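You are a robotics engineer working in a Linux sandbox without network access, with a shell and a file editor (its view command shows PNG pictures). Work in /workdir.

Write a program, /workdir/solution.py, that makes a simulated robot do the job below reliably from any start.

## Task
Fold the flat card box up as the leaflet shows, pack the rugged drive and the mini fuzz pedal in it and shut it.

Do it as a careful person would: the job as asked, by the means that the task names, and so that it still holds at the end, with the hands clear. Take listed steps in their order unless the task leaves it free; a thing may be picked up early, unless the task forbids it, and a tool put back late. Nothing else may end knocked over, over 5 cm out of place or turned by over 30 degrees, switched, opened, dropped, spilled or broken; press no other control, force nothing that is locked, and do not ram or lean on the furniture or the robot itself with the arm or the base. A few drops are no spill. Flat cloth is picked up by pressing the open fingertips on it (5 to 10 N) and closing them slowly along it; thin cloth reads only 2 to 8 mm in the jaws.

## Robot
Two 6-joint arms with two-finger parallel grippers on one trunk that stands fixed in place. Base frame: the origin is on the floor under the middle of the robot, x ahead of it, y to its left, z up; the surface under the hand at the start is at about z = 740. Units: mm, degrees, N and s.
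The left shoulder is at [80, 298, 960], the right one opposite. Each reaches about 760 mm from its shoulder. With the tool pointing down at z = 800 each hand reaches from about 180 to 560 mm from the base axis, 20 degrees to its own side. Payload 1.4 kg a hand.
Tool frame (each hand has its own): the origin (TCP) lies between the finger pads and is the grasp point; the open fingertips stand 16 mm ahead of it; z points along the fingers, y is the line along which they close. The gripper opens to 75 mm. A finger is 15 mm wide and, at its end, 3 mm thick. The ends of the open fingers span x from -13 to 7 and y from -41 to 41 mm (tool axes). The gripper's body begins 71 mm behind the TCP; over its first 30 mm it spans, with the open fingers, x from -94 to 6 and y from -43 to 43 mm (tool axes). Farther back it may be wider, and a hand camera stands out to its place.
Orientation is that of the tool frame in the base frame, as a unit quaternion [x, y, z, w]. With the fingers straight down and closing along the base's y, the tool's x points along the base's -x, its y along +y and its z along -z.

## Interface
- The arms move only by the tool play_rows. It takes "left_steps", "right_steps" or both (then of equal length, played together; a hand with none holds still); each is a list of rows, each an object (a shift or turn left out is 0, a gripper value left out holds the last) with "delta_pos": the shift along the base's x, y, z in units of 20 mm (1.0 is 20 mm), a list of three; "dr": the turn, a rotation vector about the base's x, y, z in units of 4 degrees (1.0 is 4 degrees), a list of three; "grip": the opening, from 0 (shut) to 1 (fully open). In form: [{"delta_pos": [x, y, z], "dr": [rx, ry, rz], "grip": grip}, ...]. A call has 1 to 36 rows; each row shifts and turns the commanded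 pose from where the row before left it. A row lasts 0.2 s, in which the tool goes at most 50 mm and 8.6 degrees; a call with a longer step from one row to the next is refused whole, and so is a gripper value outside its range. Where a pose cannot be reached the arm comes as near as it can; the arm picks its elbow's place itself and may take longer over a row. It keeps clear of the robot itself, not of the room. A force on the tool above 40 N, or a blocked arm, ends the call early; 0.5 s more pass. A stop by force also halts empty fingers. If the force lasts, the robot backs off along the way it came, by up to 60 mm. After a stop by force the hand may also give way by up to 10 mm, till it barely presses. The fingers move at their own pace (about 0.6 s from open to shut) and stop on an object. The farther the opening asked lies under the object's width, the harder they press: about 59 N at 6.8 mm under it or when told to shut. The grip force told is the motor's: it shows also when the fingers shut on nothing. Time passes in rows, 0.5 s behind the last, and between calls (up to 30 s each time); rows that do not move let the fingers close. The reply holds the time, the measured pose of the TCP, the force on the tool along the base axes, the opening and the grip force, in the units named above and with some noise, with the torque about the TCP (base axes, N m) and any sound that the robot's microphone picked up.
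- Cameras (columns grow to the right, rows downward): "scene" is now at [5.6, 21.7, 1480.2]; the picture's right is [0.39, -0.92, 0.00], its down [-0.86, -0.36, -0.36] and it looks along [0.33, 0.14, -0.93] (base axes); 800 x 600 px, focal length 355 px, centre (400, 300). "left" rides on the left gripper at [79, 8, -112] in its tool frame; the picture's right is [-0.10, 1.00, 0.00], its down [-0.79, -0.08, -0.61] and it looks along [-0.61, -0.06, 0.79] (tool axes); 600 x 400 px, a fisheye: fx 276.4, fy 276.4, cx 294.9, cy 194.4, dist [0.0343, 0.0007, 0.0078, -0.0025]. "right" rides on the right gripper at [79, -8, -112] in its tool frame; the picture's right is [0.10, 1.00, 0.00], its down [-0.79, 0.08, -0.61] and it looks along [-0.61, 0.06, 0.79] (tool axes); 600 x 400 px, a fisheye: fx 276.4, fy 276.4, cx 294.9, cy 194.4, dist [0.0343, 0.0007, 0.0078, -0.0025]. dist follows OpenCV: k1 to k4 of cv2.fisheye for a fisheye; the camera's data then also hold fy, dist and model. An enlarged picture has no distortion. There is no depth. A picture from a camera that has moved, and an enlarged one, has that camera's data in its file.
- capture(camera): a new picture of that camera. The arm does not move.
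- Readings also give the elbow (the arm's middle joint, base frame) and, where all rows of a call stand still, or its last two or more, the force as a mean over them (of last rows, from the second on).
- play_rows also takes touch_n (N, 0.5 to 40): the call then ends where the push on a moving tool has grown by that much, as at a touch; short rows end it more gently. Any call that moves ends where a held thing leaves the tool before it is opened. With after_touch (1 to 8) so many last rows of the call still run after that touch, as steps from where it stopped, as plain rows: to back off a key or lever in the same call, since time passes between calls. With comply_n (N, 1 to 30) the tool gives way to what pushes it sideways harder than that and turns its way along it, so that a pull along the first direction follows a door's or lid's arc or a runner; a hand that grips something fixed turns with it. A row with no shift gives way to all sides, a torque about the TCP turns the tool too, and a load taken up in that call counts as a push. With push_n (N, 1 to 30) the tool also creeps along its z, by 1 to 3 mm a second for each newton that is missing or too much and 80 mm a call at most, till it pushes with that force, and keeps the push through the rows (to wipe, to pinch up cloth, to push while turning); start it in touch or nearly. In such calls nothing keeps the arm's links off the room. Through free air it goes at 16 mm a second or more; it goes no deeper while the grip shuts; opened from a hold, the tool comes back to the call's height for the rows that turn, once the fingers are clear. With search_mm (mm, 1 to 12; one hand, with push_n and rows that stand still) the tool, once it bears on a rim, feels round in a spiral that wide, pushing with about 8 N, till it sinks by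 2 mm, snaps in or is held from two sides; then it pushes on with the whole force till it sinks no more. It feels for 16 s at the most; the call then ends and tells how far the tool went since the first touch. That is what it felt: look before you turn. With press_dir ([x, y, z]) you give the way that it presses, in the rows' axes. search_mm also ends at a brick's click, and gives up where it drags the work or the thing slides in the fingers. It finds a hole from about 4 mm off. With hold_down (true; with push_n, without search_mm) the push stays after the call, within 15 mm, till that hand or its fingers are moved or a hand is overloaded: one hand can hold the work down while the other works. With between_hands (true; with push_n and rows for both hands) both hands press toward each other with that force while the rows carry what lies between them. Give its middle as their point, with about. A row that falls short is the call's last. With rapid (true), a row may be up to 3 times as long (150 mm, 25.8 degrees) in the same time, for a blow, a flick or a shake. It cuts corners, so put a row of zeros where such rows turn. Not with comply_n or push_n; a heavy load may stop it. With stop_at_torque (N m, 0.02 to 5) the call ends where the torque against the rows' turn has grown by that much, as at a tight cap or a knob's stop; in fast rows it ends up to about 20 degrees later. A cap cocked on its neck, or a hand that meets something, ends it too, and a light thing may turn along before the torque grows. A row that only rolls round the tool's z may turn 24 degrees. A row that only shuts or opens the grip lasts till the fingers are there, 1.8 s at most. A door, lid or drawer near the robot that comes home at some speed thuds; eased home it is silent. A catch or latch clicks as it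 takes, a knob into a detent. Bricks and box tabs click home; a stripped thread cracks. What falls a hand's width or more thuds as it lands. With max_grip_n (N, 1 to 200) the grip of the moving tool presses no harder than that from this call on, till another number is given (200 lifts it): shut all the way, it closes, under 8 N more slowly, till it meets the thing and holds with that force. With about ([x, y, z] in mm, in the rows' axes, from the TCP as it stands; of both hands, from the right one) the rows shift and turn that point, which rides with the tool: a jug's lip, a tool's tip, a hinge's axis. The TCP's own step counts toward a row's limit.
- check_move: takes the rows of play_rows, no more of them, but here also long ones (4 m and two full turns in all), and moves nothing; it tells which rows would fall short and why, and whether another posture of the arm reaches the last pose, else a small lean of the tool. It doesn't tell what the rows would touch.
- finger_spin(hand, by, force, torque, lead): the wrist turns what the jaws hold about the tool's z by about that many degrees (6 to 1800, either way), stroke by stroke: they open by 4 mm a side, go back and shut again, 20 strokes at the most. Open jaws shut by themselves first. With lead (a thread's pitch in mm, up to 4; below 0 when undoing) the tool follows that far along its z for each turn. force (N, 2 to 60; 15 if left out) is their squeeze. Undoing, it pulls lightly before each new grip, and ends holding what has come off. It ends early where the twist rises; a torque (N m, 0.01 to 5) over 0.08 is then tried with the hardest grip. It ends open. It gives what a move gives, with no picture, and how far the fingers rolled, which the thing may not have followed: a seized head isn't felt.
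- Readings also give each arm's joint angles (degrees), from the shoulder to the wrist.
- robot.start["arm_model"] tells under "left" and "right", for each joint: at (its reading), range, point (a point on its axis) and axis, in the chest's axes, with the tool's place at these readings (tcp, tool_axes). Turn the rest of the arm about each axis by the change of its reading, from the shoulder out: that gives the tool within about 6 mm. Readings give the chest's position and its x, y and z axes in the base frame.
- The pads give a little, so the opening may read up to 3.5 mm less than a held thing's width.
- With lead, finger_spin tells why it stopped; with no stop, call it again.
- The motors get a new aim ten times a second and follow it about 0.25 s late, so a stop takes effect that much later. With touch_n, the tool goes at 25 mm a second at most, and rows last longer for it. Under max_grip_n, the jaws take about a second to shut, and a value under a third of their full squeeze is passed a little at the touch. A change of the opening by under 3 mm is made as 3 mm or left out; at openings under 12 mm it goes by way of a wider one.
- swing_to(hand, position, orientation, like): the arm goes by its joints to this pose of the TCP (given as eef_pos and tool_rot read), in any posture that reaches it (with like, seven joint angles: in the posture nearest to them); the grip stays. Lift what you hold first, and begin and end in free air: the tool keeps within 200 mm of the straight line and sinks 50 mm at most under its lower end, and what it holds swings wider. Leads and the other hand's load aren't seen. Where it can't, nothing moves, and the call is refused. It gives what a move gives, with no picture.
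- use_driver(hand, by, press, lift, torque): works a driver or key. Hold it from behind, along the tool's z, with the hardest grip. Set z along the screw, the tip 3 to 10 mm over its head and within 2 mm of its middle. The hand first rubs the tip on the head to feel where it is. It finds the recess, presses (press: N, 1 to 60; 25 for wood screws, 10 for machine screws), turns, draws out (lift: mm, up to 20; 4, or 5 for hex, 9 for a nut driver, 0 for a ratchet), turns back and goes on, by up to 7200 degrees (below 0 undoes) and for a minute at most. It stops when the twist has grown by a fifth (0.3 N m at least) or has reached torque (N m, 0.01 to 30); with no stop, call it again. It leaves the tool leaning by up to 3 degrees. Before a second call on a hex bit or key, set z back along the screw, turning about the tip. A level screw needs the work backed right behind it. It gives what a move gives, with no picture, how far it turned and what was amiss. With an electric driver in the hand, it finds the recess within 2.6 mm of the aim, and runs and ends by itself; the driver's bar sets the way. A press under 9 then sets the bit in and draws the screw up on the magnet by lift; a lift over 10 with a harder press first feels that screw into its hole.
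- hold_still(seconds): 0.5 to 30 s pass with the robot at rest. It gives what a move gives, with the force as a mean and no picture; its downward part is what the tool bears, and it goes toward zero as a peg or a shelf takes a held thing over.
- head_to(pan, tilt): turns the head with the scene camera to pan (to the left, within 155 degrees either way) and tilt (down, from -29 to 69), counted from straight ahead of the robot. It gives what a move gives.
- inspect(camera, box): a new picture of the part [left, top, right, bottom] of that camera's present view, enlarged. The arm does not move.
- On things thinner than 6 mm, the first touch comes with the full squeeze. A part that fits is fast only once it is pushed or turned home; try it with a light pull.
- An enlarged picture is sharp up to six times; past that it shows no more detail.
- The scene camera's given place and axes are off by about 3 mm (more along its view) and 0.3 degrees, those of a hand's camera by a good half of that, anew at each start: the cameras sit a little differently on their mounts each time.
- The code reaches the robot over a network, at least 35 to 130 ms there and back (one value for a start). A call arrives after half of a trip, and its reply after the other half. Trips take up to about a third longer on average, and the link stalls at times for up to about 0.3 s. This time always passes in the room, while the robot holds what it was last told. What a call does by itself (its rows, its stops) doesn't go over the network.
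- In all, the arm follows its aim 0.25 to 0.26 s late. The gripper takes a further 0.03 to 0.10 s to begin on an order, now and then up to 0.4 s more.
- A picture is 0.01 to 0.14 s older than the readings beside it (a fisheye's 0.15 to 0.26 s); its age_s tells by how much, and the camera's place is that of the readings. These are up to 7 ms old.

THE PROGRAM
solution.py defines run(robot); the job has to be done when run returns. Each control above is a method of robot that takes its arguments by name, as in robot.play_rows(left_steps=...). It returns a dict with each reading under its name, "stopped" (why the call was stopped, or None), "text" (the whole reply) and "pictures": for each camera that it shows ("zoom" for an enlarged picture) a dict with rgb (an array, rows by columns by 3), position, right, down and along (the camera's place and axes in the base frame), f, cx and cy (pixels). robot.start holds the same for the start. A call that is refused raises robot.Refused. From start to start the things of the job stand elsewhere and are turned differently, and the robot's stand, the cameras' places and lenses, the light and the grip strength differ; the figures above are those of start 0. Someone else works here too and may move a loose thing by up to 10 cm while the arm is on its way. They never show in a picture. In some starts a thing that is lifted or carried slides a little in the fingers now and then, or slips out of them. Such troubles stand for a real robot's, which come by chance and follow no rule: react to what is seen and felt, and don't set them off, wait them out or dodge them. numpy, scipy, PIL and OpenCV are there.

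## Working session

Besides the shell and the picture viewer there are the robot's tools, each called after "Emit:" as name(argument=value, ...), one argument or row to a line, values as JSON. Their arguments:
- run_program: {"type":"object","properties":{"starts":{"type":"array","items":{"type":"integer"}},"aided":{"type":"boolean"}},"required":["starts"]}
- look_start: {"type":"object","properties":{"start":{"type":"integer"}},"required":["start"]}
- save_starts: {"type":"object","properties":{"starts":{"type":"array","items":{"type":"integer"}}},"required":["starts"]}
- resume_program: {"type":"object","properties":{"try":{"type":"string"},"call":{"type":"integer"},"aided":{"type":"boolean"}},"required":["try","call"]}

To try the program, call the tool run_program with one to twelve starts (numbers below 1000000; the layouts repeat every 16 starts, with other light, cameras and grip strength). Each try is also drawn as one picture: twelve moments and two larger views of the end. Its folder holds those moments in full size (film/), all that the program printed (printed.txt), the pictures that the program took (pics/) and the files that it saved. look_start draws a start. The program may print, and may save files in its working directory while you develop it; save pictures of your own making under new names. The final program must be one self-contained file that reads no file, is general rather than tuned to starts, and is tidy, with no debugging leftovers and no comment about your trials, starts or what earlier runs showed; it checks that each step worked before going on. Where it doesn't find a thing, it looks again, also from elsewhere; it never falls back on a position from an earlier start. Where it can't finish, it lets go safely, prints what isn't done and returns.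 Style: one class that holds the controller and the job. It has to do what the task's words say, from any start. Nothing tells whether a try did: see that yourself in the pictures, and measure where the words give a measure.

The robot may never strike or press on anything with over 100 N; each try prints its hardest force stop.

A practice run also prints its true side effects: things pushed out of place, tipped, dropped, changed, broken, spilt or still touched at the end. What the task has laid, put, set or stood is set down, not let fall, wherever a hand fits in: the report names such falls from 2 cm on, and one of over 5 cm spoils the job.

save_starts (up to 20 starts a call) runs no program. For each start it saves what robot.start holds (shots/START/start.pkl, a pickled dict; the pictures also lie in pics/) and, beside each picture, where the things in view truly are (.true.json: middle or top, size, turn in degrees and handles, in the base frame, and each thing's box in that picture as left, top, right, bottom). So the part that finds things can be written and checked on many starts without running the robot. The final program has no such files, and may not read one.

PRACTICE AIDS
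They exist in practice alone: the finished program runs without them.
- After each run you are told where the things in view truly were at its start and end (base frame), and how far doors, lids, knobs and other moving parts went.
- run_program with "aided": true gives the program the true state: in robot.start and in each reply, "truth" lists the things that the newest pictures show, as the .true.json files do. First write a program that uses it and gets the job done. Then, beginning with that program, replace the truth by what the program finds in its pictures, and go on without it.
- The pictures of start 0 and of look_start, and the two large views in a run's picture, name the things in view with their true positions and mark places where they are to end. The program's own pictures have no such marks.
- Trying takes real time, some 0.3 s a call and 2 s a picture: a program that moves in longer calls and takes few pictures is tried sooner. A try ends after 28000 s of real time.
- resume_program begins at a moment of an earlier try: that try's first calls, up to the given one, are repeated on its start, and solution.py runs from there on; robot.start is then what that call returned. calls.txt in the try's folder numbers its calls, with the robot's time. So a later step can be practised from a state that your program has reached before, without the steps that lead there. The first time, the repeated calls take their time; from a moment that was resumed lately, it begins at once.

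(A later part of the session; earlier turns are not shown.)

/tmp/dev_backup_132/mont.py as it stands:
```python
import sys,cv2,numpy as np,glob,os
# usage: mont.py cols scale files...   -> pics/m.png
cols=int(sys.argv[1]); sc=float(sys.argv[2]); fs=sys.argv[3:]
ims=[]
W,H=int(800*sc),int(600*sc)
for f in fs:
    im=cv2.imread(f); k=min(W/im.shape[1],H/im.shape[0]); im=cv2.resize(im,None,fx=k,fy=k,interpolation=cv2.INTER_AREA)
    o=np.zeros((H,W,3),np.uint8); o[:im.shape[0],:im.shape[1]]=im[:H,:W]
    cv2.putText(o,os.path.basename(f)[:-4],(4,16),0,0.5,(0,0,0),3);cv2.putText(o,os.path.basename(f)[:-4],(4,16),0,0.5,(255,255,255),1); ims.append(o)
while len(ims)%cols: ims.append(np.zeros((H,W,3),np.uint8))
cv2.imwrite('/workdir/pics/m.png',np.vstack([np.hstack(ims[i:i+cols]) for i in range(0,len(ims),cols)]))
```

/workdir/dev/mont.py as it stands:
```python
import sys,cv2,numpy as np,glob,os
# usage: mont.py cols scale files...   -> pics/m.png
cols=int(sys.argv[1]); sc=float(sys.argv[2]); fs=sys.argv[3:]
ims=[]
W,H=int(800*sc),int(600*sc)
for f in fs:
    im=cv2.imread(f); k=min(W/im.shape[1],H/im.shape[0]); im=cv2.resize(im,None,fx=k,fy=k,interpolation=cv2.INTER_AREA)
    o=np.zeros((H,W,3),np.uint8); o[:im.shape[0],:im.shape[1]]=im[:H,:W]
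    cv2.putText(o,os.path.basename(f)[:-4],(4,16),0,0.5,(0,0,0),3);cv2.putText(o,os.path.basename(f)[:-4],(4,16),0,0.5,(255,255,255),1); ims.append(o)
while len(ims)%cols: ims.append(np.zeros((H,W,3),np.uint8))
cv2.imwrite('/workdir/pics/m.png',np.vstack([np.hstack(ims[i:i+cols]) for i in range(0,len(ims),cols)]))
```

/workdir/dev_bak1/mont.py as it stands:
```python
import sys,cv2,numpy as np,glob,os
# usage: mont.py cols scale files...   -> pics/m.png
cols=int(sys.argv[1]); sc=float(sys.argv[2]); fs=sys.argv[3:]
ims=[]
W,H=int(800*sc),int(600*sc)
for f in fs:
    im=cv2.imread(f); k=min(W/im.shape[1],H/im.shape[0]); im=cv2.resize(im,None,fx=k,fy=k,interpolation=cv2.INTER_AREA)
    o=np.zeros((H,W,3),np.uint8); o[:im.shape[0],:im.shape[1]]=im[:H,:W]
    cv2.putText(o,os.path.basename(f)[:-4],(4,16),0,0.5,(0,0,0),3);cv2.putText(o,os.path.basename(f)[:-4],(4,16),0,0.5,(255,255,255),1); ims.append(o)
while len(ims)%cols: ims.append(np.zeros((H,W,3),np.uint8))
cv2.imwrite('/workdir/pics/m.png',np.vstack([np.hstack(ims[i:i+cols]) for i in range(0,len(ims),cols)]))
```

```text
truly, parts that move: flat card box inner wall turns from 90 (shut) to 0 (open) degrees: 0 at the start, 0 to 0 on the way, -0 at the end; flat card box wall top turns from 90 (shut) to 0 (open) degrees: 0 at the start, 0 to 0 on the way, -0 at the end; flat card box front wall turns from 90 (shut) to 0 (open) degrees: -0 at the start, -0.1 to 0.2 on the way, 0 at the end; flat card box right front ear turns from 90 (shut) to 0 (open) degrees: -0 at the start, -50 to 138.2 on the way, 79.1 at the end; flat card box left front ear turns from 90 (shut) to 0 (open) degrees: -0 at the start, -63.9 to 0.2 on the way, -31.6 at the end; flat card box right side turns from 90 (shut) to 0 (open) degrees: 0 at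 the start, -0.1 to 152.4 on the way, 77.3 at the end; flat card box right back ear turns from 90 (shut) to 0 (open) degrees: 0 at the start, -50 to 164.4 on the way, 95.8 at the end; flat card box back wall turns from 90 (shut) to 0 (open) degrees: 0 at the start, 0 to 0.2 on the way, -0 at the end
Stopped, as turning the left ears in did not work. Not done: the ears; the front wall; the back wall; the wings and the flap; packing; shutting the lid.

start 1003: the program ran to its end; ended at 1131 s after 598 calls; force stops 1, the hardest at 40 N; side effects: none; picture: runs/133_start1003/film.png
truly, at the start (base frame, mm): flat card box middle [370.0, 47.0, 741.0], turned -76.0 degrees; rugged drive middle [413.0, -160.0, 749.0], turned -11.0 degrees; flat card box inside top [371.0, 47.0, 743.0], turned -76.0 degrees; mini fuzz pedal middle [298.0, -165.0, 756.0], turned 147.0 degrees; flat card box left side middle [343.0, 157.0, 741.0], turned to 0.0 degrees (shut 90.0, open 0.0); flat card box left front ear middle [255.0, 135.0, 741.0], turned to -0.0 degrees (shut 90.0, open 0.0); flat card box front wall middle [284.0, 26.0, 741.0], turned to -0.0 degrees (shut 90.0, open 0.0); flat card box wall top middle [260.0, 20.0, 741.0], turned to -0.0 degrees (shut 90.0, open 0.0); flat card box inner wall middle [236.0, 14.0, 741.0], turned to 0.0 degrees (shut 90.0, open 0.0); flat card box left back ear middle [428.0, 177.0, 741.0], turned to 0.0 degrees (shut 90.0, open 0.0); flat card box back wall middle [455.0, 68.0, 741.0], turned to -0.0 degrees (shut 90.0, open 0.0); flat card box right side middle [397.0, -63.0, 741.0], turned to 0.0 degrees (shut 90.0, open 0.0); flat card box right front ear middle [309.0, -84.0, 741.0], turned to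 -0.0 degrees (shut 90.0, open 0.0); flat card box left lid wing middle [514.0, 189.0, 741.0], turned to 0.0 degrees (shut 90.0, open 0.0); flat card box right back ear middle [482.0, -42.0, 741.0], turned to 0.0 degrees (shut 90.0, open 0.0); flat card box lid middle [536.0, 88.0, 741.0], turned to -0.0 degrees (shut 90.0, open 0.0)
truly, at the end (base frame, mm): flat card box middle [387.0, 73.0, 741.0], turned -86.0 degrees; rugged drive middle [390.0, 102.0, 752.0], turned -86.0 degrees; flat card box inside top [388.0, 73.0, 743.0], turned -86.0 degrees; cleaner bottle cap middle [241.0, -420.0, 748.0], turned 90.0 degrees; folded teal t-shirt middle [365.0, 457.0, 771.0], turned -89.0 degrees; duster middle [386.0, -344.0, 756.0], its own corners [[372.0, -228.0, 742.0], [313.0, -317.0, 741.0], [302.0, -437.0, 741.0], [453.0, -351.0, 741.0]], 29% lying open; folded teal t-shirt middle [373.0, 462.0, 750.0], turned -91.0 degrees; head cleaner bottle middle [495.0, -435.0, 780.0], turned -90.0 degrees; swab tube middle [500.0, -315.0, 780.0], turned -90.0 degrees; flat card box left side middle [380.0, 164.0, 763.0], turned to 89.8 degrees (shut 90.0, open 0.0); flat card box left lid wing middle [385.0, 157.0, 769.0], turned to 99.5 degrees (shut 90.0, open 0.0); flat card box left front ear middle [319.0, 132.0, 763.0], turned to 89.5 degrees (shut 90.0, open 0.0); dust brush middle [500.0, -255.0, 776.0], turned -90.0 degrees; caddy middle [364.0, -600.0, 766.0], turned -90.0 degrees; flat card box left back ear middle [445.0, 144.0, 763.0], turned to 89.8 degrees (shut 90.0, open 0.0); flat card box wall top middle [323.0, 68.0, 785.0], turned to 88.9 degrees (shut 90.0, open 0.0)
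truly, parts that move: flat card box left side turns from 90 (shut) to 0 (open) degrees: 0 at the start, 0 to 157.9 on the way, 89.8 at the end; flat card box left front ear turns from 90 (shut) to 0 (open) degrees: -0 at the start, -69.3 to 148.3 on the way, 89.5 at the end; flat card box front wall turns from 90 (shut) to 0 (open) degrees: -0 at the start, -0.3 to 90.7 on the way, 89.3 at the end; flat card box wall top turns from 90 (shut) to 0 (open) degrees: -0 at the start, -0 to 98 on the way, 88.9 at the end; flat card box inner wall turns from 90 (shut) to 0 (open) degrees: 0 at the start, 0 to 111 on the way, 90.2 at the end; flat card box left back ear turns from 90 (shut) to 0 (open) degrees: 0 at the start, -69.2 to 165.5 on the way, 89.8 at the end; flat card box back wall turns from 90 (shut) to 0 (open) degrees: -0 at the start, -0 to 90.8 on the way, 87.1 at the end; flat card box right side turns from 90 (shut) to 0 (open) degrees: 0 at the start, 0 to 158.5 on the way, 89.8 at the end
The box is folded, packed and shut.

start 1004: the program ran to its end; ended at 985 s after 507 calls; force stops 0; side effects: none; picture: runs/133_start1004/film.png
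truly, at the start (base frame, mm): flat card box middle [441.0, 22.0, 741.0], turned -90.0 degrees; rugged drive middle [571.0, -219.0, 749.0], turned 153.0 degrees; flat card box inside top [443.0, 22.0, 743.0], turned -90.0 degrees; mini fuzz pedal middle [374.0, -228.0, 756.0], turned 29.0 degrees; flat card box inner wall middle [303.0, 22.0, 741.0], turned to -0.0 degrees (shut 90.0, open 0.0); flat card box wall top middle [328.0, 22.0, 741.0], turned to -0.0 degrees (shut 90.0, open 0.0); flat card box front wall middle [353.0, 22.0, 741.0], turned to -0.0 degrees (shut 90.0, open 0.0); flat card box left front ear middle [350.0, 135.0, 741.0], turned to -0.0 degrees (shut 90.0, open 0.0); flat card box right front ear middle [351.0, -91.0, 741.0], turned to -0.0 degrees (shut 90.0, open 0.0); flat card box left side middle [441.0, 135.0, 741.0], turned to 0.0 degrees (shut 90.0, open 0.0); duster middle [486.0, -394.0, 756.0], its own corners [[472.0, -278.0, 742.0], [413.0, -367.0, 741.0], [402.0, -487.0, 741.0], [553.0, -401.0, 741.0]], 29% lying open; flat card box right side middle [441.0, -91.0, 741.0], turned to 0.0 degrees (shut 90.0, open 0.0); cleaner bottle cap middle [341.0, -470.0, 748.0], turned 90.0 degrees; dust brush middle [600.0, -305.0, 776.0], turned -90.0 degrees; flat card box back wall middle [529.0, 22.0, 741.0], turned to -0.0 degrees (shut 90.0, open 0.0); flat card box left back ear middle [528.0, 135.0, 741.0], turned to 0.0 degrees (shut 90.0, open 0.0)
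truly, at the end (base frame, mm): flat card box middle [388.0, 75.0, 741.0], turned -87.0 degrees; rugged drive middle [393.0, 104.0, 752.0], turned 92.0 degrees; flat card box inside top [390.0, 75.0, 743.0], turned -87.0 degrees; cleaner bottle cap middle [341.0, -470.0, 748.0], turned 90.0 degrees; folded teal t-shirt middle [465.0, 407.0, 771.0], turned -89.0 degrees; folded teal t-shirt middle [473.0, 412.0, 750.0], turned -91.0 degrees; duster middle [486.0, -394.0, 756.0], its own corners [[472.0, -278.0, 742.0], [413.0, -367.0, 741.0], [402.0, -487.0, 741.0], [553.0, -401.0, 741.0]], 29% lying open; flat card box left side middle [384.0, 166.0, 763.0], turned to 90.4 degrees (shut 90.0, open 0.0); flat card box left front ear middle [322.0, 136.0, 763.0], turned to 89.6 degrees (shut 90.0, open 0.0); flat card box left lid wing middle [389.0, 161.0, 770.0], turned to 96.0 degrees (shut 90.0, open 0.0); flat card box wall top middle [325.0, 72.0, 784.0], turned to 93.0 degrees (shut 90.0, open 0.0); flat card box left back ear middle [449.0, 145.0, 763.0], turned to 89.9 degrees (shut 90.0, open 0.0); flat card box lid flap middle [333.0, 73.0, 769.0], turned to 87.3 degrees (shut 90.0, open 0.0); flat card box front wall middle [322.0, 72.0, 763.0], turned to 89.3 degrees (shut 90.0, open 0.0); flat card box inner wall middle [329.0, 72.0, 763.0], turned to 86.0 degrees (shut 90.0, open 0.0); flat card box lid middle [396.0, 75.0, 785.0], turned to 92.0 degrees (shut 90.0, open 0.0)
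truly, parts that move: flat card box inner wall turns from 90 (shut) to 0 (open) degrees: -0 at the start, -1 to 110.5 on the way, 86 at the end; flat card box wall top turns from 90 (shut) to 0 (open) degrees: -0 at the start, -0.4 to 98.8 on the way, 93 at the end; flat card box front wall turns from 90 (shut) to 0 (open) degrees: -0 at the start, -0 to 91.4 on the way, 89.3 at the end; flat card box left front ear turns from 90 (shut) to 0 (open) degrees: -0 at the start, -72.9 to 145 on the way, 89.6 at the end; flat card box right front ear turns from 90 (shut) to 0 (open) degrees: -0 at the start, -72.7 to 137.3 on the way, 89.5 at the end; flat card box left side turns from 90 (shut) to 0 (open) degrees: 0 at the start, 0 to 159 on the way, 90.4 at the end; flat card box right side turns from 90 (shut) to 0 (open) degrees: 0 at the start, 0 to 159 on the way, 90.1 at the end; flat card box back wall turns from 90 (shut) to 0 (open) degrees: -0 at the start, -0.2 to 90.9 on the way, 87 at the end
The box is folded, packed and shut.

start 1005: the program ran to its end; ended at 1073 s after 562 calls; force stops 0; side effects: none; picture: runs/133_start1005/film.png
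truly, at the start (base frame, mm): flat card box middle [332.0, 72.0, 741.0], turned -71.0 degrees; rugged drive middle [481.0, -154.0, 749.0], turned -56.0 degrees; flat card box inside top [333.0, 72.0, 743.0], turned -71.0 degrees; mini fuzz pedal middle [343.0, -172.0, 756.0], turned 107.0 degrees; flat card box left side middle [296.0, 179.0, 741.0], turned to 0.0 degrees (shut 90.0, open 0.0); flat card box front wall middle [248.0, 43.0, 741.0], turned to -0.0 degrees (shut 90.0, open 0.0); flat card box back wall middle [415.0, 100.0, 741.0], turned to -0.0 degrees (shut 90.0, open 0.0); flat card box left front ear middle [210.0, 150.0, 741.0], turned to -0.0 degrees (shut 90.0, open 0.0); flat card box left back ear middle [379.0, 207.0, 741.0], turned to 0.0 degrees (shut 90.0, open 0.0); dust brush middle [500.0, -255.0, 776.0], turned -90.0 degrees; flat card box wall top middle [225.0, 35.0, 741.0], turned to -0.0 degrees (shut 90.0, open 0.0); flat card box right front ear middle [283.0, -64.0, 741.0], turned to 0.0 degrees (shut 90.0, open 0.0); flat card box inner wall middle [202.0, 27.0, 741.0], turned to -0.0 degrees (shut 90.0, open 0.0); flat card box right side middle [368.0, -36.0, 741.0], turned to 0.0 degrees (shut 90.0, open 0.0); duster middle [386.0, -344.0, 756.0], its own corners [[372.0, -228.0, 742.0], [313.0, -317.0, 741.0], [302.0, -437.0, 741.0], [453.0, -351.0, 741.0]], 29% lying open; swab tube middle [500.0, -315.0, 780.0], turned -90.0 degrees
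truly, at the end (base frame, mm): flat card box middle [384.0, 75.0, 741.0], turned -86.0 degrees; rugged drive middle [387.0, 102.0, 752.0], turned -87.0 degrees; flat card box inside top [386.0, 75.0, 743.0], turned -86.0 degrees; cleaner bottle cap middle [241.0, -420.0, 748.0], turned 90.0 degrees; folded teal t-shirt middle [365.0, 457.0, 771.0], turned -89.0 degrees; duster middle [386.0, -344.0, 756.0], its own corners [[372.0, -228.0, 742.0], [313.0, -317.0, 741.0], [302.0, -437.0, 741.0], [453.0, -351.0, 741.0]], 29% lying open; folded teal t-shirt middle [373.0, 462.0, 750.0], turned -91.0 degrees; head cleaner bottle middle [495.0, -435.0, 780.0], turned -90.0 degrees; flat card box left side middle [378.0, 167.0, 763.0], turned to 89.7 degrees (shut 90.0, open 0.0); flat card box left front ear middle [317.0, 136.0, 763.0], turned to 89.5 degrees (shut 90.0, open 0.0); swab tube middle [500.0, -315.0, 780.0], turned -90.0 degrees; flat card box left lid wing middle [383.0, 160.0, 767.0], turned to 100.2 degrees (shut 90.0, open 0.0); dust brush middle [500.0, -255.0, 776.0], turned -90.0 degrees; caddy middle [364.0, -600.0, 766.0], turned -90.0 degrees; flat card box wall top middle [321.0, 71.0, 784.0], turned to 93.4 degrees (shut 90.0, open 0.0); flat card box left back ear middle [443.0, 146.0, 763.0], turned to 89.7 degrees (shut 90.0, open 0.0)
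truly, parts that move: flat card box left side turns from 90 (shut) to 0 (open) degrees: 0 at the start, 0 to 156.3 on the way, 89.7 at the end; flat card box front wall turns from 90 (shut) to 0 (open) degrees: -0 at the start, -0.3 to 90.8 on the way, 89.3 at the end; flat card box back wall turns from 90 (shut) to 0 (open) degrees: -0 at the start, -0 to 90.8 on the way, 87.3 at the end; flat card box left front ear turns from 90 (shut) to 0 (open) degrees: -0 at the start, -63.3 to 141.5 on the way, 89.5 at the end; flat card box left back ear turns from 90 (shut) to 0 (open) degrees: 0 at the start, -63.3 to 161.2 on the way, 89.7 at the end; flat card box wall top turns from 90 (shut) to 0 (open) degrees: -0 at the start, -0 to 98.5 on the way, 93.4 at the end; flat card box right front ear turns from 90 (shut) to 0 (open) degrees: 0 at the start, -69.4 to 144.6 on the way, 89.5 at the end; flat card box inner wall turns from 90 (shut) to 0 (open) degrees: -0 at the start, -0 to 111.2 on the way, 85.6 at the end
The box is folded, packed and shut.

start 1006: the program ran to its end; ended at 1048 s after 534 calls; force stops 1, the hardest at 40 N; side effects: none; picture: runs/133_start1006/film.png
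truly, at the start (base frame, mm): flat card box middle [351.0, 148.0, 741.0], turned -104.0 degrees; rugged drive middle [499.0, -144.0, 749.0], turned -76.0 degrees; flat card box inside top [352.0, 147.0, 743.0], turned -104.0 degrees; mini fuzz pedal middle [295.0, -167.0, 756.0], turned -84.0 degrees; flat card box left side middle [378.0, 258.0, 741.0], turned to 0.0 degrees (shut 90.0, open 0.0); flat card box front wall middle [265.0, 169.0, 741.0], turned to -0.0 degrees (shut 90.0, open 0.0); flat card box back wall middle [437.0, 127.0, 741.0], turned to -0.0 degrees (shut 90.0, open 0.0); flat card box wall top middle [241.0, 175.0, 741.0], turned to -0.0 degrees (shut 90.0, open 0.0); flat card box left front ear middle [290.0, 279.0, 741.0], turned to -0.0 degrees (shut 90.0, open 0.0); flat card box left back ear middle [463.0, 236.0, 741.0], turned to 0.0 degrees (shut 90.0, open 0.0); cleaner bottle cap middle [241.0, -420.0, 748.0], turned 90.0 degrees; flat card box inner wall middle [217.0, 180.0, 741.0], turned to 0.0 degrees (shut 90.0, open 0.0); flat card box right side middle [324.0, 38.0, 741.0], turned to 0.0 degrees (shut 90.0, open 0.0); flat card box right front ear middle [236.0, 59.0, 741.0], turned to -0.0 degrees (shut 90.0, open 0.0); flat card box right back ear middle [409.0, 17.0, 741.0], turned to 0.0 degrees (shut 90.0, open 0.0); flat card box lid middle [517.0, 107.0, 741.0], turned to -0.0 degrees (shut 90.0, open 0.0)
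truly, at the end (base frame, mm): flat card box middle [376.0, 81.0, 741.0], turned -82.0 degrees; rugged drive middle [377.0, 109.0, 752.0], turned -83.0 degrees; flat card box inside top [378.0, 82.0, 743.0], turned -82.0 degrees; cleaner bottle cap middle [241.0, -420.0, 748.0], turned 90.0 degrees; folded teal t-shirt middle [364.0, 457.0, 771.0], turned -89.0 degrees; duster middle [386.0, -344.0, 756.0], its own corners [[372.0, -228.0, 742.0], [313.0, -317.0, 741.0], [302.0, -437.0, 741.0], [454.0, -350.0, 741.0]], 29% lying open; folded teal t-shirt middle [373.0, 462.0, 750.0], turned -91.0 degrees; flat card box left side middle [363.0, 172.0, 763.0], turned to 89.9 degrees (shut 90.0, open 0.0); flat card box left lid wing middle [368.0, 165.0, 769.0], turned to 100.0 degrees (shut 90.0, open 0.0); head cleaner bottle middle [495.0, -435.0, 780.0], turned -90.0 degrees; swab tube middle [500.0, -315.0, 780.0], turned -90.0 degrees; flat card box left front ear middle [304.0, 136.0, 763.0], turned to 89.5 degrees (shut 90.0, open 0.0); dust brush middle [500.0, -255.0, 776.0], turned -90.0 degrees; flat card box left back ear middle [429.0, 157.0, 763.0], turned to 89.8 degrees (shut 90.0, open 0.0); caddy middle [364.0, -600.0, 766.0], turned -90.0 degrees; flat card box wall top middle [313.0, 72.0, 785.0], turned to 88.3 degrees (shut 90.0, open 0.0)
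truly, parts that move: flat card box left side turns from 90 (shut) to 0 (open) degrees: 0 at the start, 0 to 158 on the way, 89.9 at the end; flat card box front wall turns from 90 (shut) to 0 (open) degrees: -0 at the start, -0.2 to 90.8 on the way, 89.3 at the end; flat card box back wall turns from 90 (shut) to 0 (open) degrees: -0 at the start, -0.1 to 90.8 on the way, 87.1 at the end; flat card box wall top turns from 90 (shut) to 0 (open) degrees: -0 at the start, -0 to 98.3 on the way, 88.3 at the end; flat card box left front ear turns from 90 (shut) to 0 (open) degrees: -0 at the start, -69.7 to 141.3 on the way, 89.5 at the end; flat card box left back ear turns from 90 (shut) to 0 (open) degrees: 0 at the start, -69.7 to 163.2 on the way, 89.8 at the end; flat card box inner wall turns from 90 (shut) to 0 (open) degrees: 0 at the start, 0 to 109.8 on the way, 90.8 at the end; flat card box right side turns from 90 (shut) to 0 (open) degrees: 0 at the start, -0.1 to 158.9 on the way, 89.9 at the end
The box is folded, packed and shut.

start 1007: the program ran to its end; ended at 1124 s after 623 calls; force stops 0; side effects: none; picture: runs/133_start1007/film.png
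truly, at the start (base frame, mm): flat card box middle [380.0, 167.0, 741.0], turned -73.0 degrees; rugged drive middle [558.0, -46.0, 749.0], turned -125.0 degrees; flat card box inside top [382.0, 167.0, 743.0], turned -73.0 degrees; mini fuzz pedal middle [368.0, -75.0, 756.0], turned -23.0 degrees; cleaner bottle cap middle [291.0, -320.0, 748.0], turned 90.0 degrees; flat card box front wall middle [296.0, 142.0, 741.0], turned to -0.0 degrees (shut 90.0, open 0.0); flat card box wall top middle [272.0, 135.0, 741.0], turned to -0.0 degrees (shut 90.0, open 0.0); flat card box inner wall middle [248.0, 128.0, 741.0], turned to -0.0 degrees (shut 90.0, open 0.0); flat card box left front ear middle [262.0, 249.0, 741.0], turned to -0.0 degrees (shut 90.0, open 0.0); flat card box left side middle [348.0, 275.0, 741.0], turned to 0.0 degrees (shut 90.0, open 0.0); caddy middle [414.0, -500.0, 766.0], turned -90.0 degrees; flat card box right front ear middle [326.0, 33.0, 741.0], turned to 0.0 degrees (shut 90.0, open 0.0); flat card box right side middle [413.0, 58.0, 741.0], turned to 0.0 degrees (shut 90.0, open 0.0); duster middle [436.0, -244.0, 756.0], its own corners [[422.0, -128.0, 742.0], [363.0, -217.0, 741.0], [352.0, -337.0, 741.0], [503.0, -251.0, 741.0]], 29% lying open; flat card box back wall middle [465.0, 192.0, 741.0], turned to -0.0 degrees (shut 90.0, open 0.0); flat card box left back ear middle [432.0, 300.0, 741.0], turned to 0.0 degrees (shut 90.0, open 0.0)
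truly, at the end (base frame, mm): flat card box middle [381.0, 78.0, 741.0], turned -85.0 degrees; rugged drive middle [383.0, 110.0, 752.0], turned -85.0 degrees; flat card box inside top [383.0, 78.0, 743.0], turned -85.0 degrees; cleaner bottle cap middle [291.0, -320.0, 748.0], turned 90.0 degrees; duster middle [436.0, -244.0, 756.0], its own corners [[422.0, -128.0, 742.0], [363.0, -217.0, 741.0], [352.0, -337.0, 741.0], [503.0, -251.0, 741.0]], 29% lying open; flat card box left side middle [373.0, 169.0, 763.0], turned to 89.8 degrees (shut 90.0, open 0.0); folded teal t-shirt middle [415.0, 557.0, 771.0], turned -89.0 degrees; flat card box left lid wing middle [378.0, 163.0, 769.0], turned to 96.6 degrees (shut 90.0, open 0.0); caddy middle [414.0, -500.0, 766.0], turned -90.0 degrees; folded teal t-shirt middle [423.0, 562.0, 750.0], turned -91.0 degrees; head cleaner bottle middle [545.0, -335.0, 780.0], turned -90.0 degrees; flat card box left back ear middle [438.0, 150.0, 763.0], turned to 90.5 degrees (shut 90.0, open 0.0); flat card box wall top middle [318.0, 72.0, 785.0], turned to 85.9 degrees (shut 90.0, open 0.0); flat card box lid flap middle [326.0, 73.0, 767.0], turned to 86.7 degrees (shut 90.0, open 0.0); flat card box front wall middle [315.0, 72.0, 763.0], turned to 89.3 degrees (shut 90.0, open 0.0); flat card box inner wall middle [322.0, 73.0, 764.0], turned to 93.1 degrees (shut 90.0, open 0.0)
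truly, parts that move: flat card box front wall turns from 90 (shut) to 0 (open) degrees: -0 at the start, -0.2 to 90.8 on the way, 89.3 at the end; flat card box wall top turns from 90 (shut) to 0 (open) degrees: -0 at the start, -0 to 98.5 on the way, 85.9 at the end; flat card box inner wall turns from 90 (shut) to 0 (open) degrees: -0 at the start, -0 to 111.4 on the way, 93.1 at the end; flat card box left front ear turns from 90 (shut) to 0 (open) degrees: -0 at the start, -69.8 to 143.2 on the way, 89.5 at the end; flat card box left side turns from 90 (shut) to 0 (open) degrees: 0 at the start, 0 to 158 on the way, 89.8 at the end; flat card box right front ear turns from 90 (shut) to 0 (open) degrees: 0 at the start, -73.3 to 142.6 on the way, 89.5 at the end; flat card box right side turns from 90 (shut) to 0 (open) degrees: 0 at the start, -0.1 to 159.1 on the way, 89.9 at the end; flat card box back wall turns from 90 (shut) to 0 (open) degrees: -0 at the start, -0.3 to 90.8 on the way, 87.2 at the end
The box is folded, packed and shut.

start 1008: the program ran to its end; ended at 1183 s after 647 calls; force stops 0; side effects: none; picture: runs/133_start1008/film.png
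truly, at the start (base frame, mm): flat card box middle [375.0, 165.0, 741.0], turned -29.0 degrees; rugged drive middle [485.0, -73.0, 749.0], turned -58.0 degrees; flat card box inside top [376.0, 167.0, 743.0], turned -29.0 degrees; mini fuzz pedal middle [333.0, -60.0, 756.0], turned -179.0 degrees; caddy middle [364.0, -500.0, 766.0], turned -90.0 degrees; flat card box left back ear middle [318.0, 296.0, 741.0], turned to 0.0 degrees (shut 90.0, open 0.0); flat card box left side middle [276.0, 220.0, 741.0], turned to 0.0 degrees (shut 90.0, open 0.0); flat card box back wall middle [417.0, 243.0, 741.0], turned to -0.0 degrees (shut 90.0, open 0.0); flat card box left lid wing middle [368.0, 367.0, 741.0], turned to 0.0 degrees (shut 90.0, open 0.0); flat card box lid middle [457.0, 316.0, 741.0], turned to 0.0 degrees (shut 90.0, open 0.0); flat card box left front ear middle [232.0, 140.0, 741.0], turned to -0.0 degrees (shut 90.0, open 0.0); head cleaner bottle middle [495.0, -335.0, 780.0], turned -90.0 degrees; flat card box front wall middle [333.0, 88.0, 741.0], turned to -0.0 degrees (shut 90.0, open 0.0); cleaner bottle cap middle [241.0, -320.0, 748.0], turned 90.0 degrees; flat card box right back ear middle [516.0, 188.0, 741.0], turned to 0.0 degrees (shut 90.0, open 0.0); flat card box wall top middle [321.0, 66.0, 741.0], turned to -0.0 degrees (shut 90.0, open 0.0)
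truly, at the end (base frame, mm): flat card box middle [381.0, 79.0, 741.0], turned -85.0 degrees; flat card box inside top [383.0, 79.0, 743.0], turned -85.0 degrees; mini fuzz pedal middle [388.0, 43.0, 759.0], turned -85.0 degrees; cleaner bottle cap middle [241.0, -320.0, 748.0], turned 90.0 degrees; duster middle [386.0, -244.0, 756.0], its own corners [[372.0, -128.0, 742.0], [313.0, -217.0, 741.0], [302.0, -337.0, 741.0], [454.0, -250.0, 741.0]], 29% lying open; folded teal t-shirt middle [364.0, 557.0, 771.0], turned -89.0 degrees; caddy middle [364.0, -500.0, 766.0], turned -90.0 degrees; folded teal t-shirt middle [373.0, 562.0, 750.0], turned -91.0 degrees; head cleaner bottle middle [495.0, -335.0, 780.0], turned -90.0 degrees; flat card box left side middle [373.0, 170.0, 763.0], turned to 89.8 degrees (shut 90.0, open 0.0); flat card box left lid wing middle [377.0, 166.0, 770.0], turned to 89.5 degrees (shut 90.0, open 0.0); swab tube middle [500.0, -215.0, 780.0], turned -90.0 degrees; flat card box wall top middle [318.0, 73.0, 785.0], turned to 88.3 degrees (shut 90.0, open 0.0); flat card box lid flap middle [326.0, 74.0, 769.0], turned to 87.2 degrees (shut 90.0, open 0.0); flat card box front wall middle [315.0, 73.0, 763.0], turned to 89.3 degrees (shut 90.0, open 0.0); flat card box inner wall middle [322.0, 73.0, 764.0], turned to 90.8 degrees (shut 90.0, open 0.0)
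truly, parts that move: flat card box left back ear turns from 90 (shut) to 0 (open) degrees: 0 at the start, -63.9 to 160.9 on the way, 89.7 at the end; flat card box left side turns from 90 (shut) to 0 (open) degrees: 0 at the start, 0 to 156.4 on the way, 89.8 at the end; flat card box back wall turns from 90 (shut) to 0 (open) degrees: -0 at the start, -0.3 to 90.8 on the way, 87 at the end; flat card box left lid wing turns from 90 (shut) to 0 (open) degrees: 0 at the start, -2.1 to 166.3 on the way, 89.5 at the end; flat card box lid turns from 90 (shut) to 0 (open) degrees: 0 at the start, -0.2 to 92.5 on the way, 92 at the end; flat card box left front ear turns from 90 (shut) to 0 (open) degrees: -0 at the start, -64 to 140.6 on the way, 89.5 at the end; flat card box front wall turns from 90 (shut) to 0 (open) degrees: -0 at the start, -0.2 to 90.9 on the way, 89.3 at the end; flat card box right back ear turns from 90 (shut) to 0 (open) degrees: 0 at the start, -75.7 to 164.1 on the way, 89.3 at the end
The box is folded, packed and shut.

start 1009: the program ran to its end; ended at 1149 s after 629 calls; force stops 1, the hardest at 40 N; side effects: none; picture: runs/133_start1009/film.png
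truly, at the start (base frame, mm): flat card box middle [404.0, 133.0, 741.0], turned -67.0 degrees; rugged drive middle [525.0, -71.0, 749.0], turned -58.0 degrees; flat card box inside top [406.0, 134.0, 743.0], turned -67.0 degrees; mini fuzz pedal middle [345.0, -71.0, 756.0], turned -123.0 degrees; flat card box left side middle [359.0, 237.0, 741.0], turned to 0.0 degrees (shut 90.0, open 0.0); flat card box left front ear middle [276.0, 201.0, 741.0], turned to -0.0 degrees (shut 90.0, open 0.0); flat card box front wall middle [323.0, 98.0, 741.0], turned to -0.0 degrees (shut 90.0, open 0.0); flat card box left back ear middle [440.0, 272.0, 741.0], turned to 0.0 degrees (shut 90.0, open 0.0); flat card box wall top middle [300.0, 89.0, 741.0], turned to -0.0 degrees (shut 90.0, open 0.0); flat card box inner wall middle [278.0, 79.0, 741.0], turned to -0.0 degrees (shut 90.0, open 0.0); flat card box back wall middle [485.0, 168.0, 741.0], turned to -0.0 degrees (shut 90.0, open 0.0); cleaner bottle cap middle [291.0, -320.0, 748.0], turned 90.0 degrees; flat card box left lid wing middle [523.0, 297.0, 741.0], turned to 0.0 degrees (shut 90.0, open 0.0); flat card box right side middle [449.0, 30.0, 741.0], turned to 0.0 degrees (shut 90.0, open 0.0); flat card box right front ear middle [366.0, -6.0, 741.0], turned to -0.0 degrees (shut 90.0, open 0.0); flat card box lid middle [561.0, 201.0, 741.0], turned to 0.0 degrees (shut 90.0, open 0.0)
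truly, at the end (base frame, mm): flat card box middle [392.0, 75.0, 741.0], turned -88.0 degrees; rugged drive middle [399.0, 106.0, 752.0], turned -88.0 degrees; flat card box inside top [394.0, 75.0, 743.0], turned -88.0 degrees; cleaner bottle cap middle [291.0, -320.0, 748.0], turned 90.0 degrees; folded teal t-shirt middle [414.0, 557.0, 771.0], turned -89.0 degrees; duster middle [436.0, -244.0, 756.0], its own corners [[422.0, -128.0, 742.0], [363.0, -217.0, 741.0], [352.0, -337.0, 741.0], [504.0, -250.0, 741.0]], 29% lying open; flat card box left front ear middle [327.0, 138.0, 763.0], turned to 89.5 degrees (shut 90.0, open 0.0); flat card box left side middle [390.0, 167.0, 763.0], turned to 89.9 degrees (shut 90.0, open 0.0); caddy middle [414.0, -500.0, 766.0], turned -90.0 degrees; flat card box left lid wing middle [394.0, 161.0, 768.0], turned to 97.0 degrees (shut 90.0, open 0.0); folded teal t-shirt middle [423.0, 562.0, 750.0], turned -91.0 degrees; head cleaner bottle middle [545.0, -335.0, 780.0], turned -90.0 degrees; flat card box wall top middle [329.0, 74.0, 784.0], turned to 91.1 degrees (shut 90.0, open 0.0); flat card box left back ear middle [454.0, 144.0, 763.0], turned to 89.8 degrees (shut 90.0, open 0.0); flat card box front wall middle [325.0, 73.0, 763.0], turned to 89.3 degrees (shut 90.0, open 0.0); flat card box lid flap middle [337.0, 74.0, 766.0], turned to 86.1 degrees (shut 90.0, open 0.0)
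truly, parts that move: flat card box left side turns from 90 (shut) to 0 (open) degrees: 0 at the start, 0 to 158.5 on the way, 89.9 at the end; flat card box left front ear turns from 90 (shut) to 0 (open) degrees: -0 at the start, -71.3 to 143.7 on the way, 89.5 at the end; flat card box front wall turns from 90 (shut) to 0 (open) degrees: -0 at the start, -0.2 to 90.7 on the way, 89.3 at the end; flat card box left back ear turns from 90 (shut) to 0 (open) degrees: 0 at the start, -71.3 to 161.7 on the way, 89.8 at the end; flat card box wall top turns from 90 (shut) to 0 (open) degrees: -0 at the start, -0 to 98.5 on the way, 91.1 at the end; flat card box inner wall turns from 90 (shut) to 0 (open) degrees: -0 at the start, -0 to 110.9 on the way, 87.9 at the end; flat card box back wall turns from 90 (shut) to 0 (open) degrees: -0 at the start, -0 to 90.8 on the way, 87.2 at the end; flat card box left lid wing turns from 90 (shut) to 0 (open) degrees: 0 at the start, -1.9 to 172 on the way, 97 at the end
The box is folded, packed and shut.

start 1010: the program ran to its end; ended at 1193 s after 643 calls; force stops 2, the hardest at 40 N; side effects: none; picture: runs/133_start1010/film.png
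truly, at the start (base frame, mm): flat card box middle [430.0, 100.0, 741.0], turned -83.0 degrees; rugged drive middle [468.0, -135.0, 749.0], turned 177.0 degrees; flat card box inside top [432.0, 100.0, 743.0], turned -83.0 degrees; mini fuzz pedal middle [333.0, -101.0, 756.0], turned -61.0 degrees; flat card box wall top middle [318.0, 86.0, 741.0], turned to -0.0 degrees (shut 90.0, open 0.0); flat card box inner wall middle [293.0, 83.0, 741.0], turned to -0.0 degrees (shut 90.0, open 0.0); flat card box front wall middle [342.0, 89.0, 741.0], turned to -0.0 degrees (shut 90.0, open 0.0); flat card box left front ear middle [327.0, 201.0, 741.0], turned to -0.0 degrees (shut 90.0, open 0.0); caddy middle [414.0, -550.0, 766.0], turned -90.0 degrees; flat card box left side middle [417.0, 212.0, 741.0], turned to 0.0 degrees (shut 90.0, open 0.0); cleaner bottle cap middle [291.0, -370.0, 748.0], turned 90.0 degrees; flat card box right front ear middle [353.0, -23.0, 741.0], turned to -0.0 degrees (shut 90.0, open 0.0); flat card box right side middle [443.0, -13.0, 741.0], turned to 0.0 degrees (shut 90.0, open 0.0); flat card box back wall middle [518.0, 110.0, 741.0], turned to -0.0 degrees (shut 90.0, open 0.0); flat card box left back ear middle [504.0, 222.0, 741.0], turned to 0.0 degrees (shut 90.0, open 0.0); head cleaner bottle middle [545.0, -385.0, 780.0], turned -90.0 degrees
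truly, at the end (base frame, mm): flat card box middle [383.0, 78.0, 741.0], turned -85.0 degrees; rugged drive middle [386.0, 108.0, 752.0], turned 95.0 degrees; flat card box inside top [385.0, 78.0, 743.0], turned -85.0 degrees; cleaner bottle cap middle [291.0, -370.0, 748.0], turned 90.0 degrees; folded teal t-shirt middle [415.0, 507.0, 771.0], turned -89.0 degrees; duster middle [436.0, -294.0, 756.0], its own corners [[422.0, -178.0, 742.0], [363.0, -267.0, 741.0], [352.0, -387.0, 741.0], [503.0, -301.0, 741.0]], 29% lying open; folded teal t-shirt middle [423.0, 512.0, 750.0], turned -91.0 degrees; flat card box left side middle [375.0, 169.0, 763.0], turned to 89.9 degrees (shut 90.0, open 0.0); flat card box left lid wing middle [380.0, 162.0, 768.0], turned to 100.4 degrees (shut 90.0, open 0.0); flat card box left front ear middle [314.0, 136.0, 763.0], turned to 89.5 degrees (shut 90.0, open 0.0); caddy middle [414.0, -550.0, 766.0], turned -90.0 degrees; head cleaner bottle middle [545.0, -385.0, 780.0], turned -90.0 degrees; flat card box left back ear middle [440.0, 151.0, 763.0], turned to 89.7 degrees (shut 90.0, open 0.0); flat card box wall top middle [320.0, 72.0, 785.0], turned to 87.1 degrees (shut 90.0, open 0.0); swab tube middle [550.0, -265.0, 780.0], turned -90.0 degrees; flat card box front wall middle [317.0, 72.0, 763.0], turned to 89.3 degrees (shut 90.0, open 0.0)
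truly, parts that move: flat card box wall top turns from 90 (shut) to 0 (open) degrees: -0 at the start, -0 to 98.4 on the way, 87.1 at the end; flat card box inner wall turns from 90 (shut) to 0 (open) degrees: -0 at the start, -0.5 to 109.1 on the way, 92 at the end; flat card box front wall turns from 90 (shut) to 0 (open) degrees: -0 at the start, -0.3 to 90.7 on the way, 89.3 at the end; flat card box left front ear turns from 90 (shut) to 0 (open) degrees: -0 at the start, -70.7 to 144.8 on the way, 89.5 at the end; flat card box left side turns from 90 (shut) to 0 (open) degrees: 0 at the start, 0 to 158.3 on the way, 89.9 at the end; flat card box right front ear turns from 90 (shut) to 0 (open) degrees: -0 at the start, -73.2 to 141.4 on the way, 89.5 at the end; flat card box right side turns from 90 (shut) to 0 (open) degrees: 0 at the start, 0 to 159.1 on the way, 89.9 at the end; flat card box back wall turns from 90 (shut) to 0 (open) degrees: -0 at the start, -0.2 to 90.8 on the way, 87.2 at the end
The box is folded, packed and shut.

start 1011: the program ran to its end; ended at 1148 s after 599 calls; force stops 0; side effects: none; picture: runs/133_start1011/film.png
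truly, at the start (base frame, mm): flat card box middle [489.0, 223.0, 741.0], turned -85.0 degrees; rugged drive middle [552.0, -7.0, 749.0], turned 88.0 degrees; flat card box inside top [490.0, 223.0, 743.0], turned -85.0 degrees; mini fuzz pedal middle [410.0, 9.0, 756.0], turned -86.0 degrees; flat card box inner wall middle [351.0, 212.0, 741.0], turned to 0.0 degrees (shut 90.0, open 0.0); flat card box wall top middle [376.0, 214.0, 741.0], turned to -0.0 degrees (shut 90.0, open 0.0); flat card box front wall middle [401.0, 216.0, 741.0], turned to -0.0 degrees (shut 90.0, open 0.0); flat card box left front ear middle [390.0, 328.0, 741.0], turned to -0.0 degrees (shut 90.0, open 0.0); caddy middle [464.0, -450.0, 766.0], turned -90.0 degrees; flat card box left side middle [480.0, 336.0, 741.0], turned to 0.0 degrees (shut 90.0, open 0.0); flat card box right front ear middle [408.0, 103.0, 741.0], turned to -0.0 degrees (shut 90.0, open 0.0); cleaner bottle cap middle [341.0, -270.0, 748.0], turned 90.0 degrees; cracked roller middle [425.0, -650.0, 747.0], turned -90.0 degrees; flat card box right side middle [498.0, 110.0, 741.0], turned to 0.0 degrees (shut 90.0, open 0.0); flat card box back wall middle [577.0, 230.0, 741.0], turned to -0.0 degrees (shut 90.0, open 0.0); flat card box left back ear middle [567.0, 343.0, 741.0], turned to 0.0 degrees (shut 90.0, open 0.0)
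truly, at the end (base frame, mm): flat card box middle [369.0, 103.0, 741.0], turned -84.0 degrees; rugged drive middle [370.0, 134.0, 752.0], turned 95.0 degrees; flat card box inside top [371.0, 103.0, 743.0], turned -84.0 degrees; cleaner bottle cap middle [341.0, -270.0, 748.0], turned 90.0 degrees; flat card box left side middle [360.0, 194.0, 763.0], turned to 90.7 degrees (shut 90.0, open 0.0); flat card box left lid wing middle [365.0, 187.0, 770.0], turned to 100.5 degrees (shut 90.0, open 0.0); flat card box left back ear middle [426.0, 176.0, 763.0], turned to 89.6 degrees (shut 90.0, open 0.0); flat card box wall top middle [306.0, 96.0, 784.0], turned to 91.9 degrees (shut 90.0, open 0.0); caddy middle [464.0, -450.0, 766.0], turned -90.0 degrees; flat card box lid flap middle [314.0, 97.0, 770.0], turned to 87.5 degrees (shut 90.0, open 0.0); flat card box front wall middle [303.0, 96.0, 763.0], turned to 89.3 degrees (shut 90.0, open 0.0); flat card box lid middle [376.0, 103.0, 786.0], turned to 91.8 degrees (shut 90.0, open 0.0); flat card box inner wall middle [310.0, 97.0, 763.0], turned to 87.1 degrees (shut 90.0, open 0.0); duster middle [486.0, -194.0, 756.0], its own corners [[472.0, -78.0, 742.0], [413.0, -167.0, 741.0], [402.0, -287.0, 741.0], [554.0, -200.0, 741.0]], 29% lying open; folded teal t-shirt middle [464.0, 607.0, 771.0], turned -89.0 degrees; folded teal t-shirt middle [473.0, 612.0, 750.0], turned -91.0 degrees
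truly, parts that move: flat card box inner wall turns from 90 (shut) to 0 (open) degrees: 0 at the start, -1 to 109.9 on the way, 87.1 at the end; flat card box wall top turns from 90 (shut) to 0 (open) degrees: -0 at the start, -0.5 to 98.7 on the way, 91.9 at the end; flat card box front wall turns from 90 (shut) to 0 (open) degrees: -0 at the start, -0 to 91.5 on the way, 89.3 at the end; flat card box left front ear turns from 90 (shut) to 0 (open) degrees: -0 at the start, -74.7 to 143.6 on the way, 89.6 at the end; flat card box left side turns from 90 (shut) to 0 (open) degrees: 0 at the start, 0 to 159.6 on the way, 90.7 at the end; flat card box right front ear turns from 90 (shut) to 0 (open) degrees: -0 at the start, -73.4 to 134.1 on the way, 89.5 at the end; flat card box right side turns from 90 (shut) to 0 (open) degrees: 0 at the start, -0.1 to 159.2 on the way, 90.2 at the end; flat card box back wall turns from 90 (shut) to 0 (open) degrees: -0 at the start, -0.2 to 90.8 on the way, 87 at the end
The box is folded, packed and shut.
```

View /workdir/runs/133_start1002/film.png

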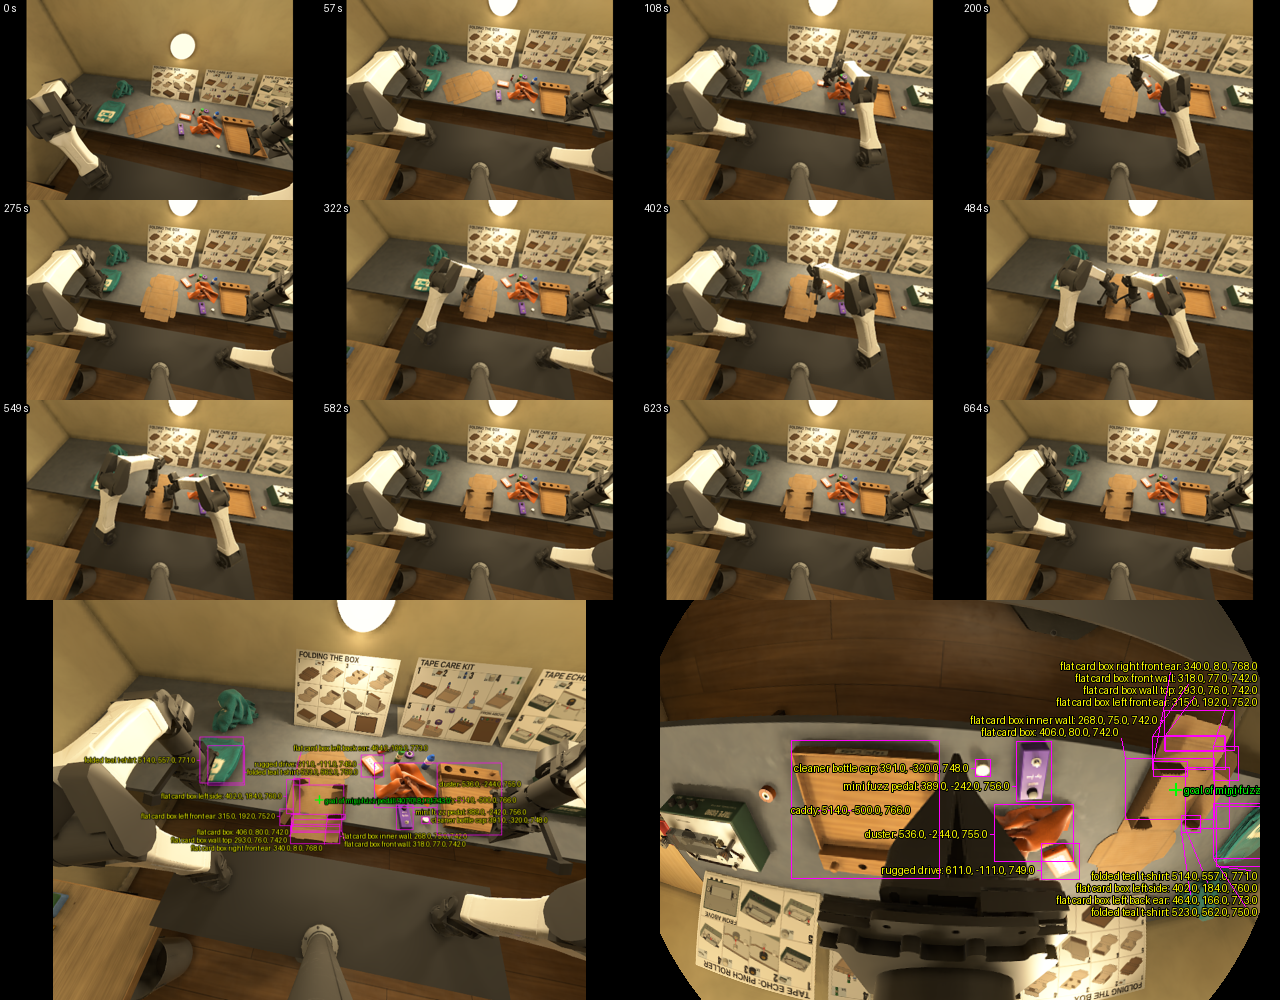

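```bash
cd /workdir; cp solution.py dev/final_133.py; head -5 runs/133_start1002/calls.txt | cut -c1-200; awk '{print $1,$2,$3,$4}' runs/133_start1002/calls.txt | grep -v play_rows | head -0; ls runs/133_start1002/pics | grep png | tr '\n' ' '; ls runs/133_start1002/film
```

```text
1 2.2 s play_rows
2 3.5 s head_to
3 3.6 s capture
4 5.6 s inspect
5 5.8 s capture
000_left.png 000_right.png 000_scene.png 003_scene.png 004_zoom.png 005_scene.png 006_zoom.png 007_scene.png 008_zoom.png 009_zoom.png 013_left.png 016_left.png 020_left.png 024_left.png 026_zoom.png 030_right.png 034_right.png 037_right.png 041_right.png 044_zoom.png 045_scene.png 046_zoom.png 047_scene.png 048_zoom.png 049_scene.png 050_zoom.png 054_right.png 076_scene.png 077_zoom.png 078_scene.png 079_zoom.png 080_scene.png 081_zoom.png 085_right.png 111_scene.png 112_zoom.png 113_scene.png 114_zoom.png 115_scene.png 116_zoom.png 139_scene.png 140_zoom.png 141_scene.png 142_zoom.png 143_scene.png 144_zoom.png 158_scene.png 159_zoom.png 160_scene.png 161_zoom.png 162_scene.png 163_zoom.png 166_left.png 169_left.png 173_left.png 176_left.png 180_left.png 183_left.png 185_zoom.png 189_right.png 192_right.png 195_right.png 199_right.png 202_right.png 205_right.png 208_zoom.png 209_scene.png 210_zoom.png 211_scene.png 212_zoom.png 213_scene.png 214_zoom.png 226_zoom.png 227_zoom.png 228_zoom.png 229_scene.png 230_zoom.png 231_scene.png 232_zoom.png 233_scene.png 234_zoom.png 247_zoom.png 274_zoom.png 275_zoom.png 276_scene.png 277_zoom.png 278_scene.png 279_zoom.png 280_scene.png 281_zoom.png 293_zoom.png 320_zoom.png 321_zoom.png 322_scene.png 323_zoom.png 324_scene.png 325_zoom.png 326_scene.png 327_zoom.png 347_zoom.png 348_zoom.png 349_scene.png 350_zoom.png 351_scene.png 352_zoom.png 353_scene.png 354_zoom.png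 374_zoom.png 375_zoom.png 376_scene.png 377_zoom.png 378_scene.png 379_zoom.png 380_scene.png 381_zoom.png 395_zoom.png 396_zoom.png 397_scene.png 398_zoom.png 399_scene.png 400_zoom.png 401_scene.png 402_zoom.png 416_zoom.png 417_zoom.png 00_0s.png
01_57s.png
02_108s.png
03_200s.png
04_275s.png
05_322s.png
06_402s.png
07_484s.png
08_549s.png
09_582s.png
10_623s.png
11_664s.png
```

```bash
cd /workdir; python3 dev/mont.py 4 0.5 runs/133_start1002/pics/{275,321,348,375,396,417,048,079,114,142}_zoom.png runs/133_start1002/pics/{054,085}_right.png
```

```text
(no output)
```

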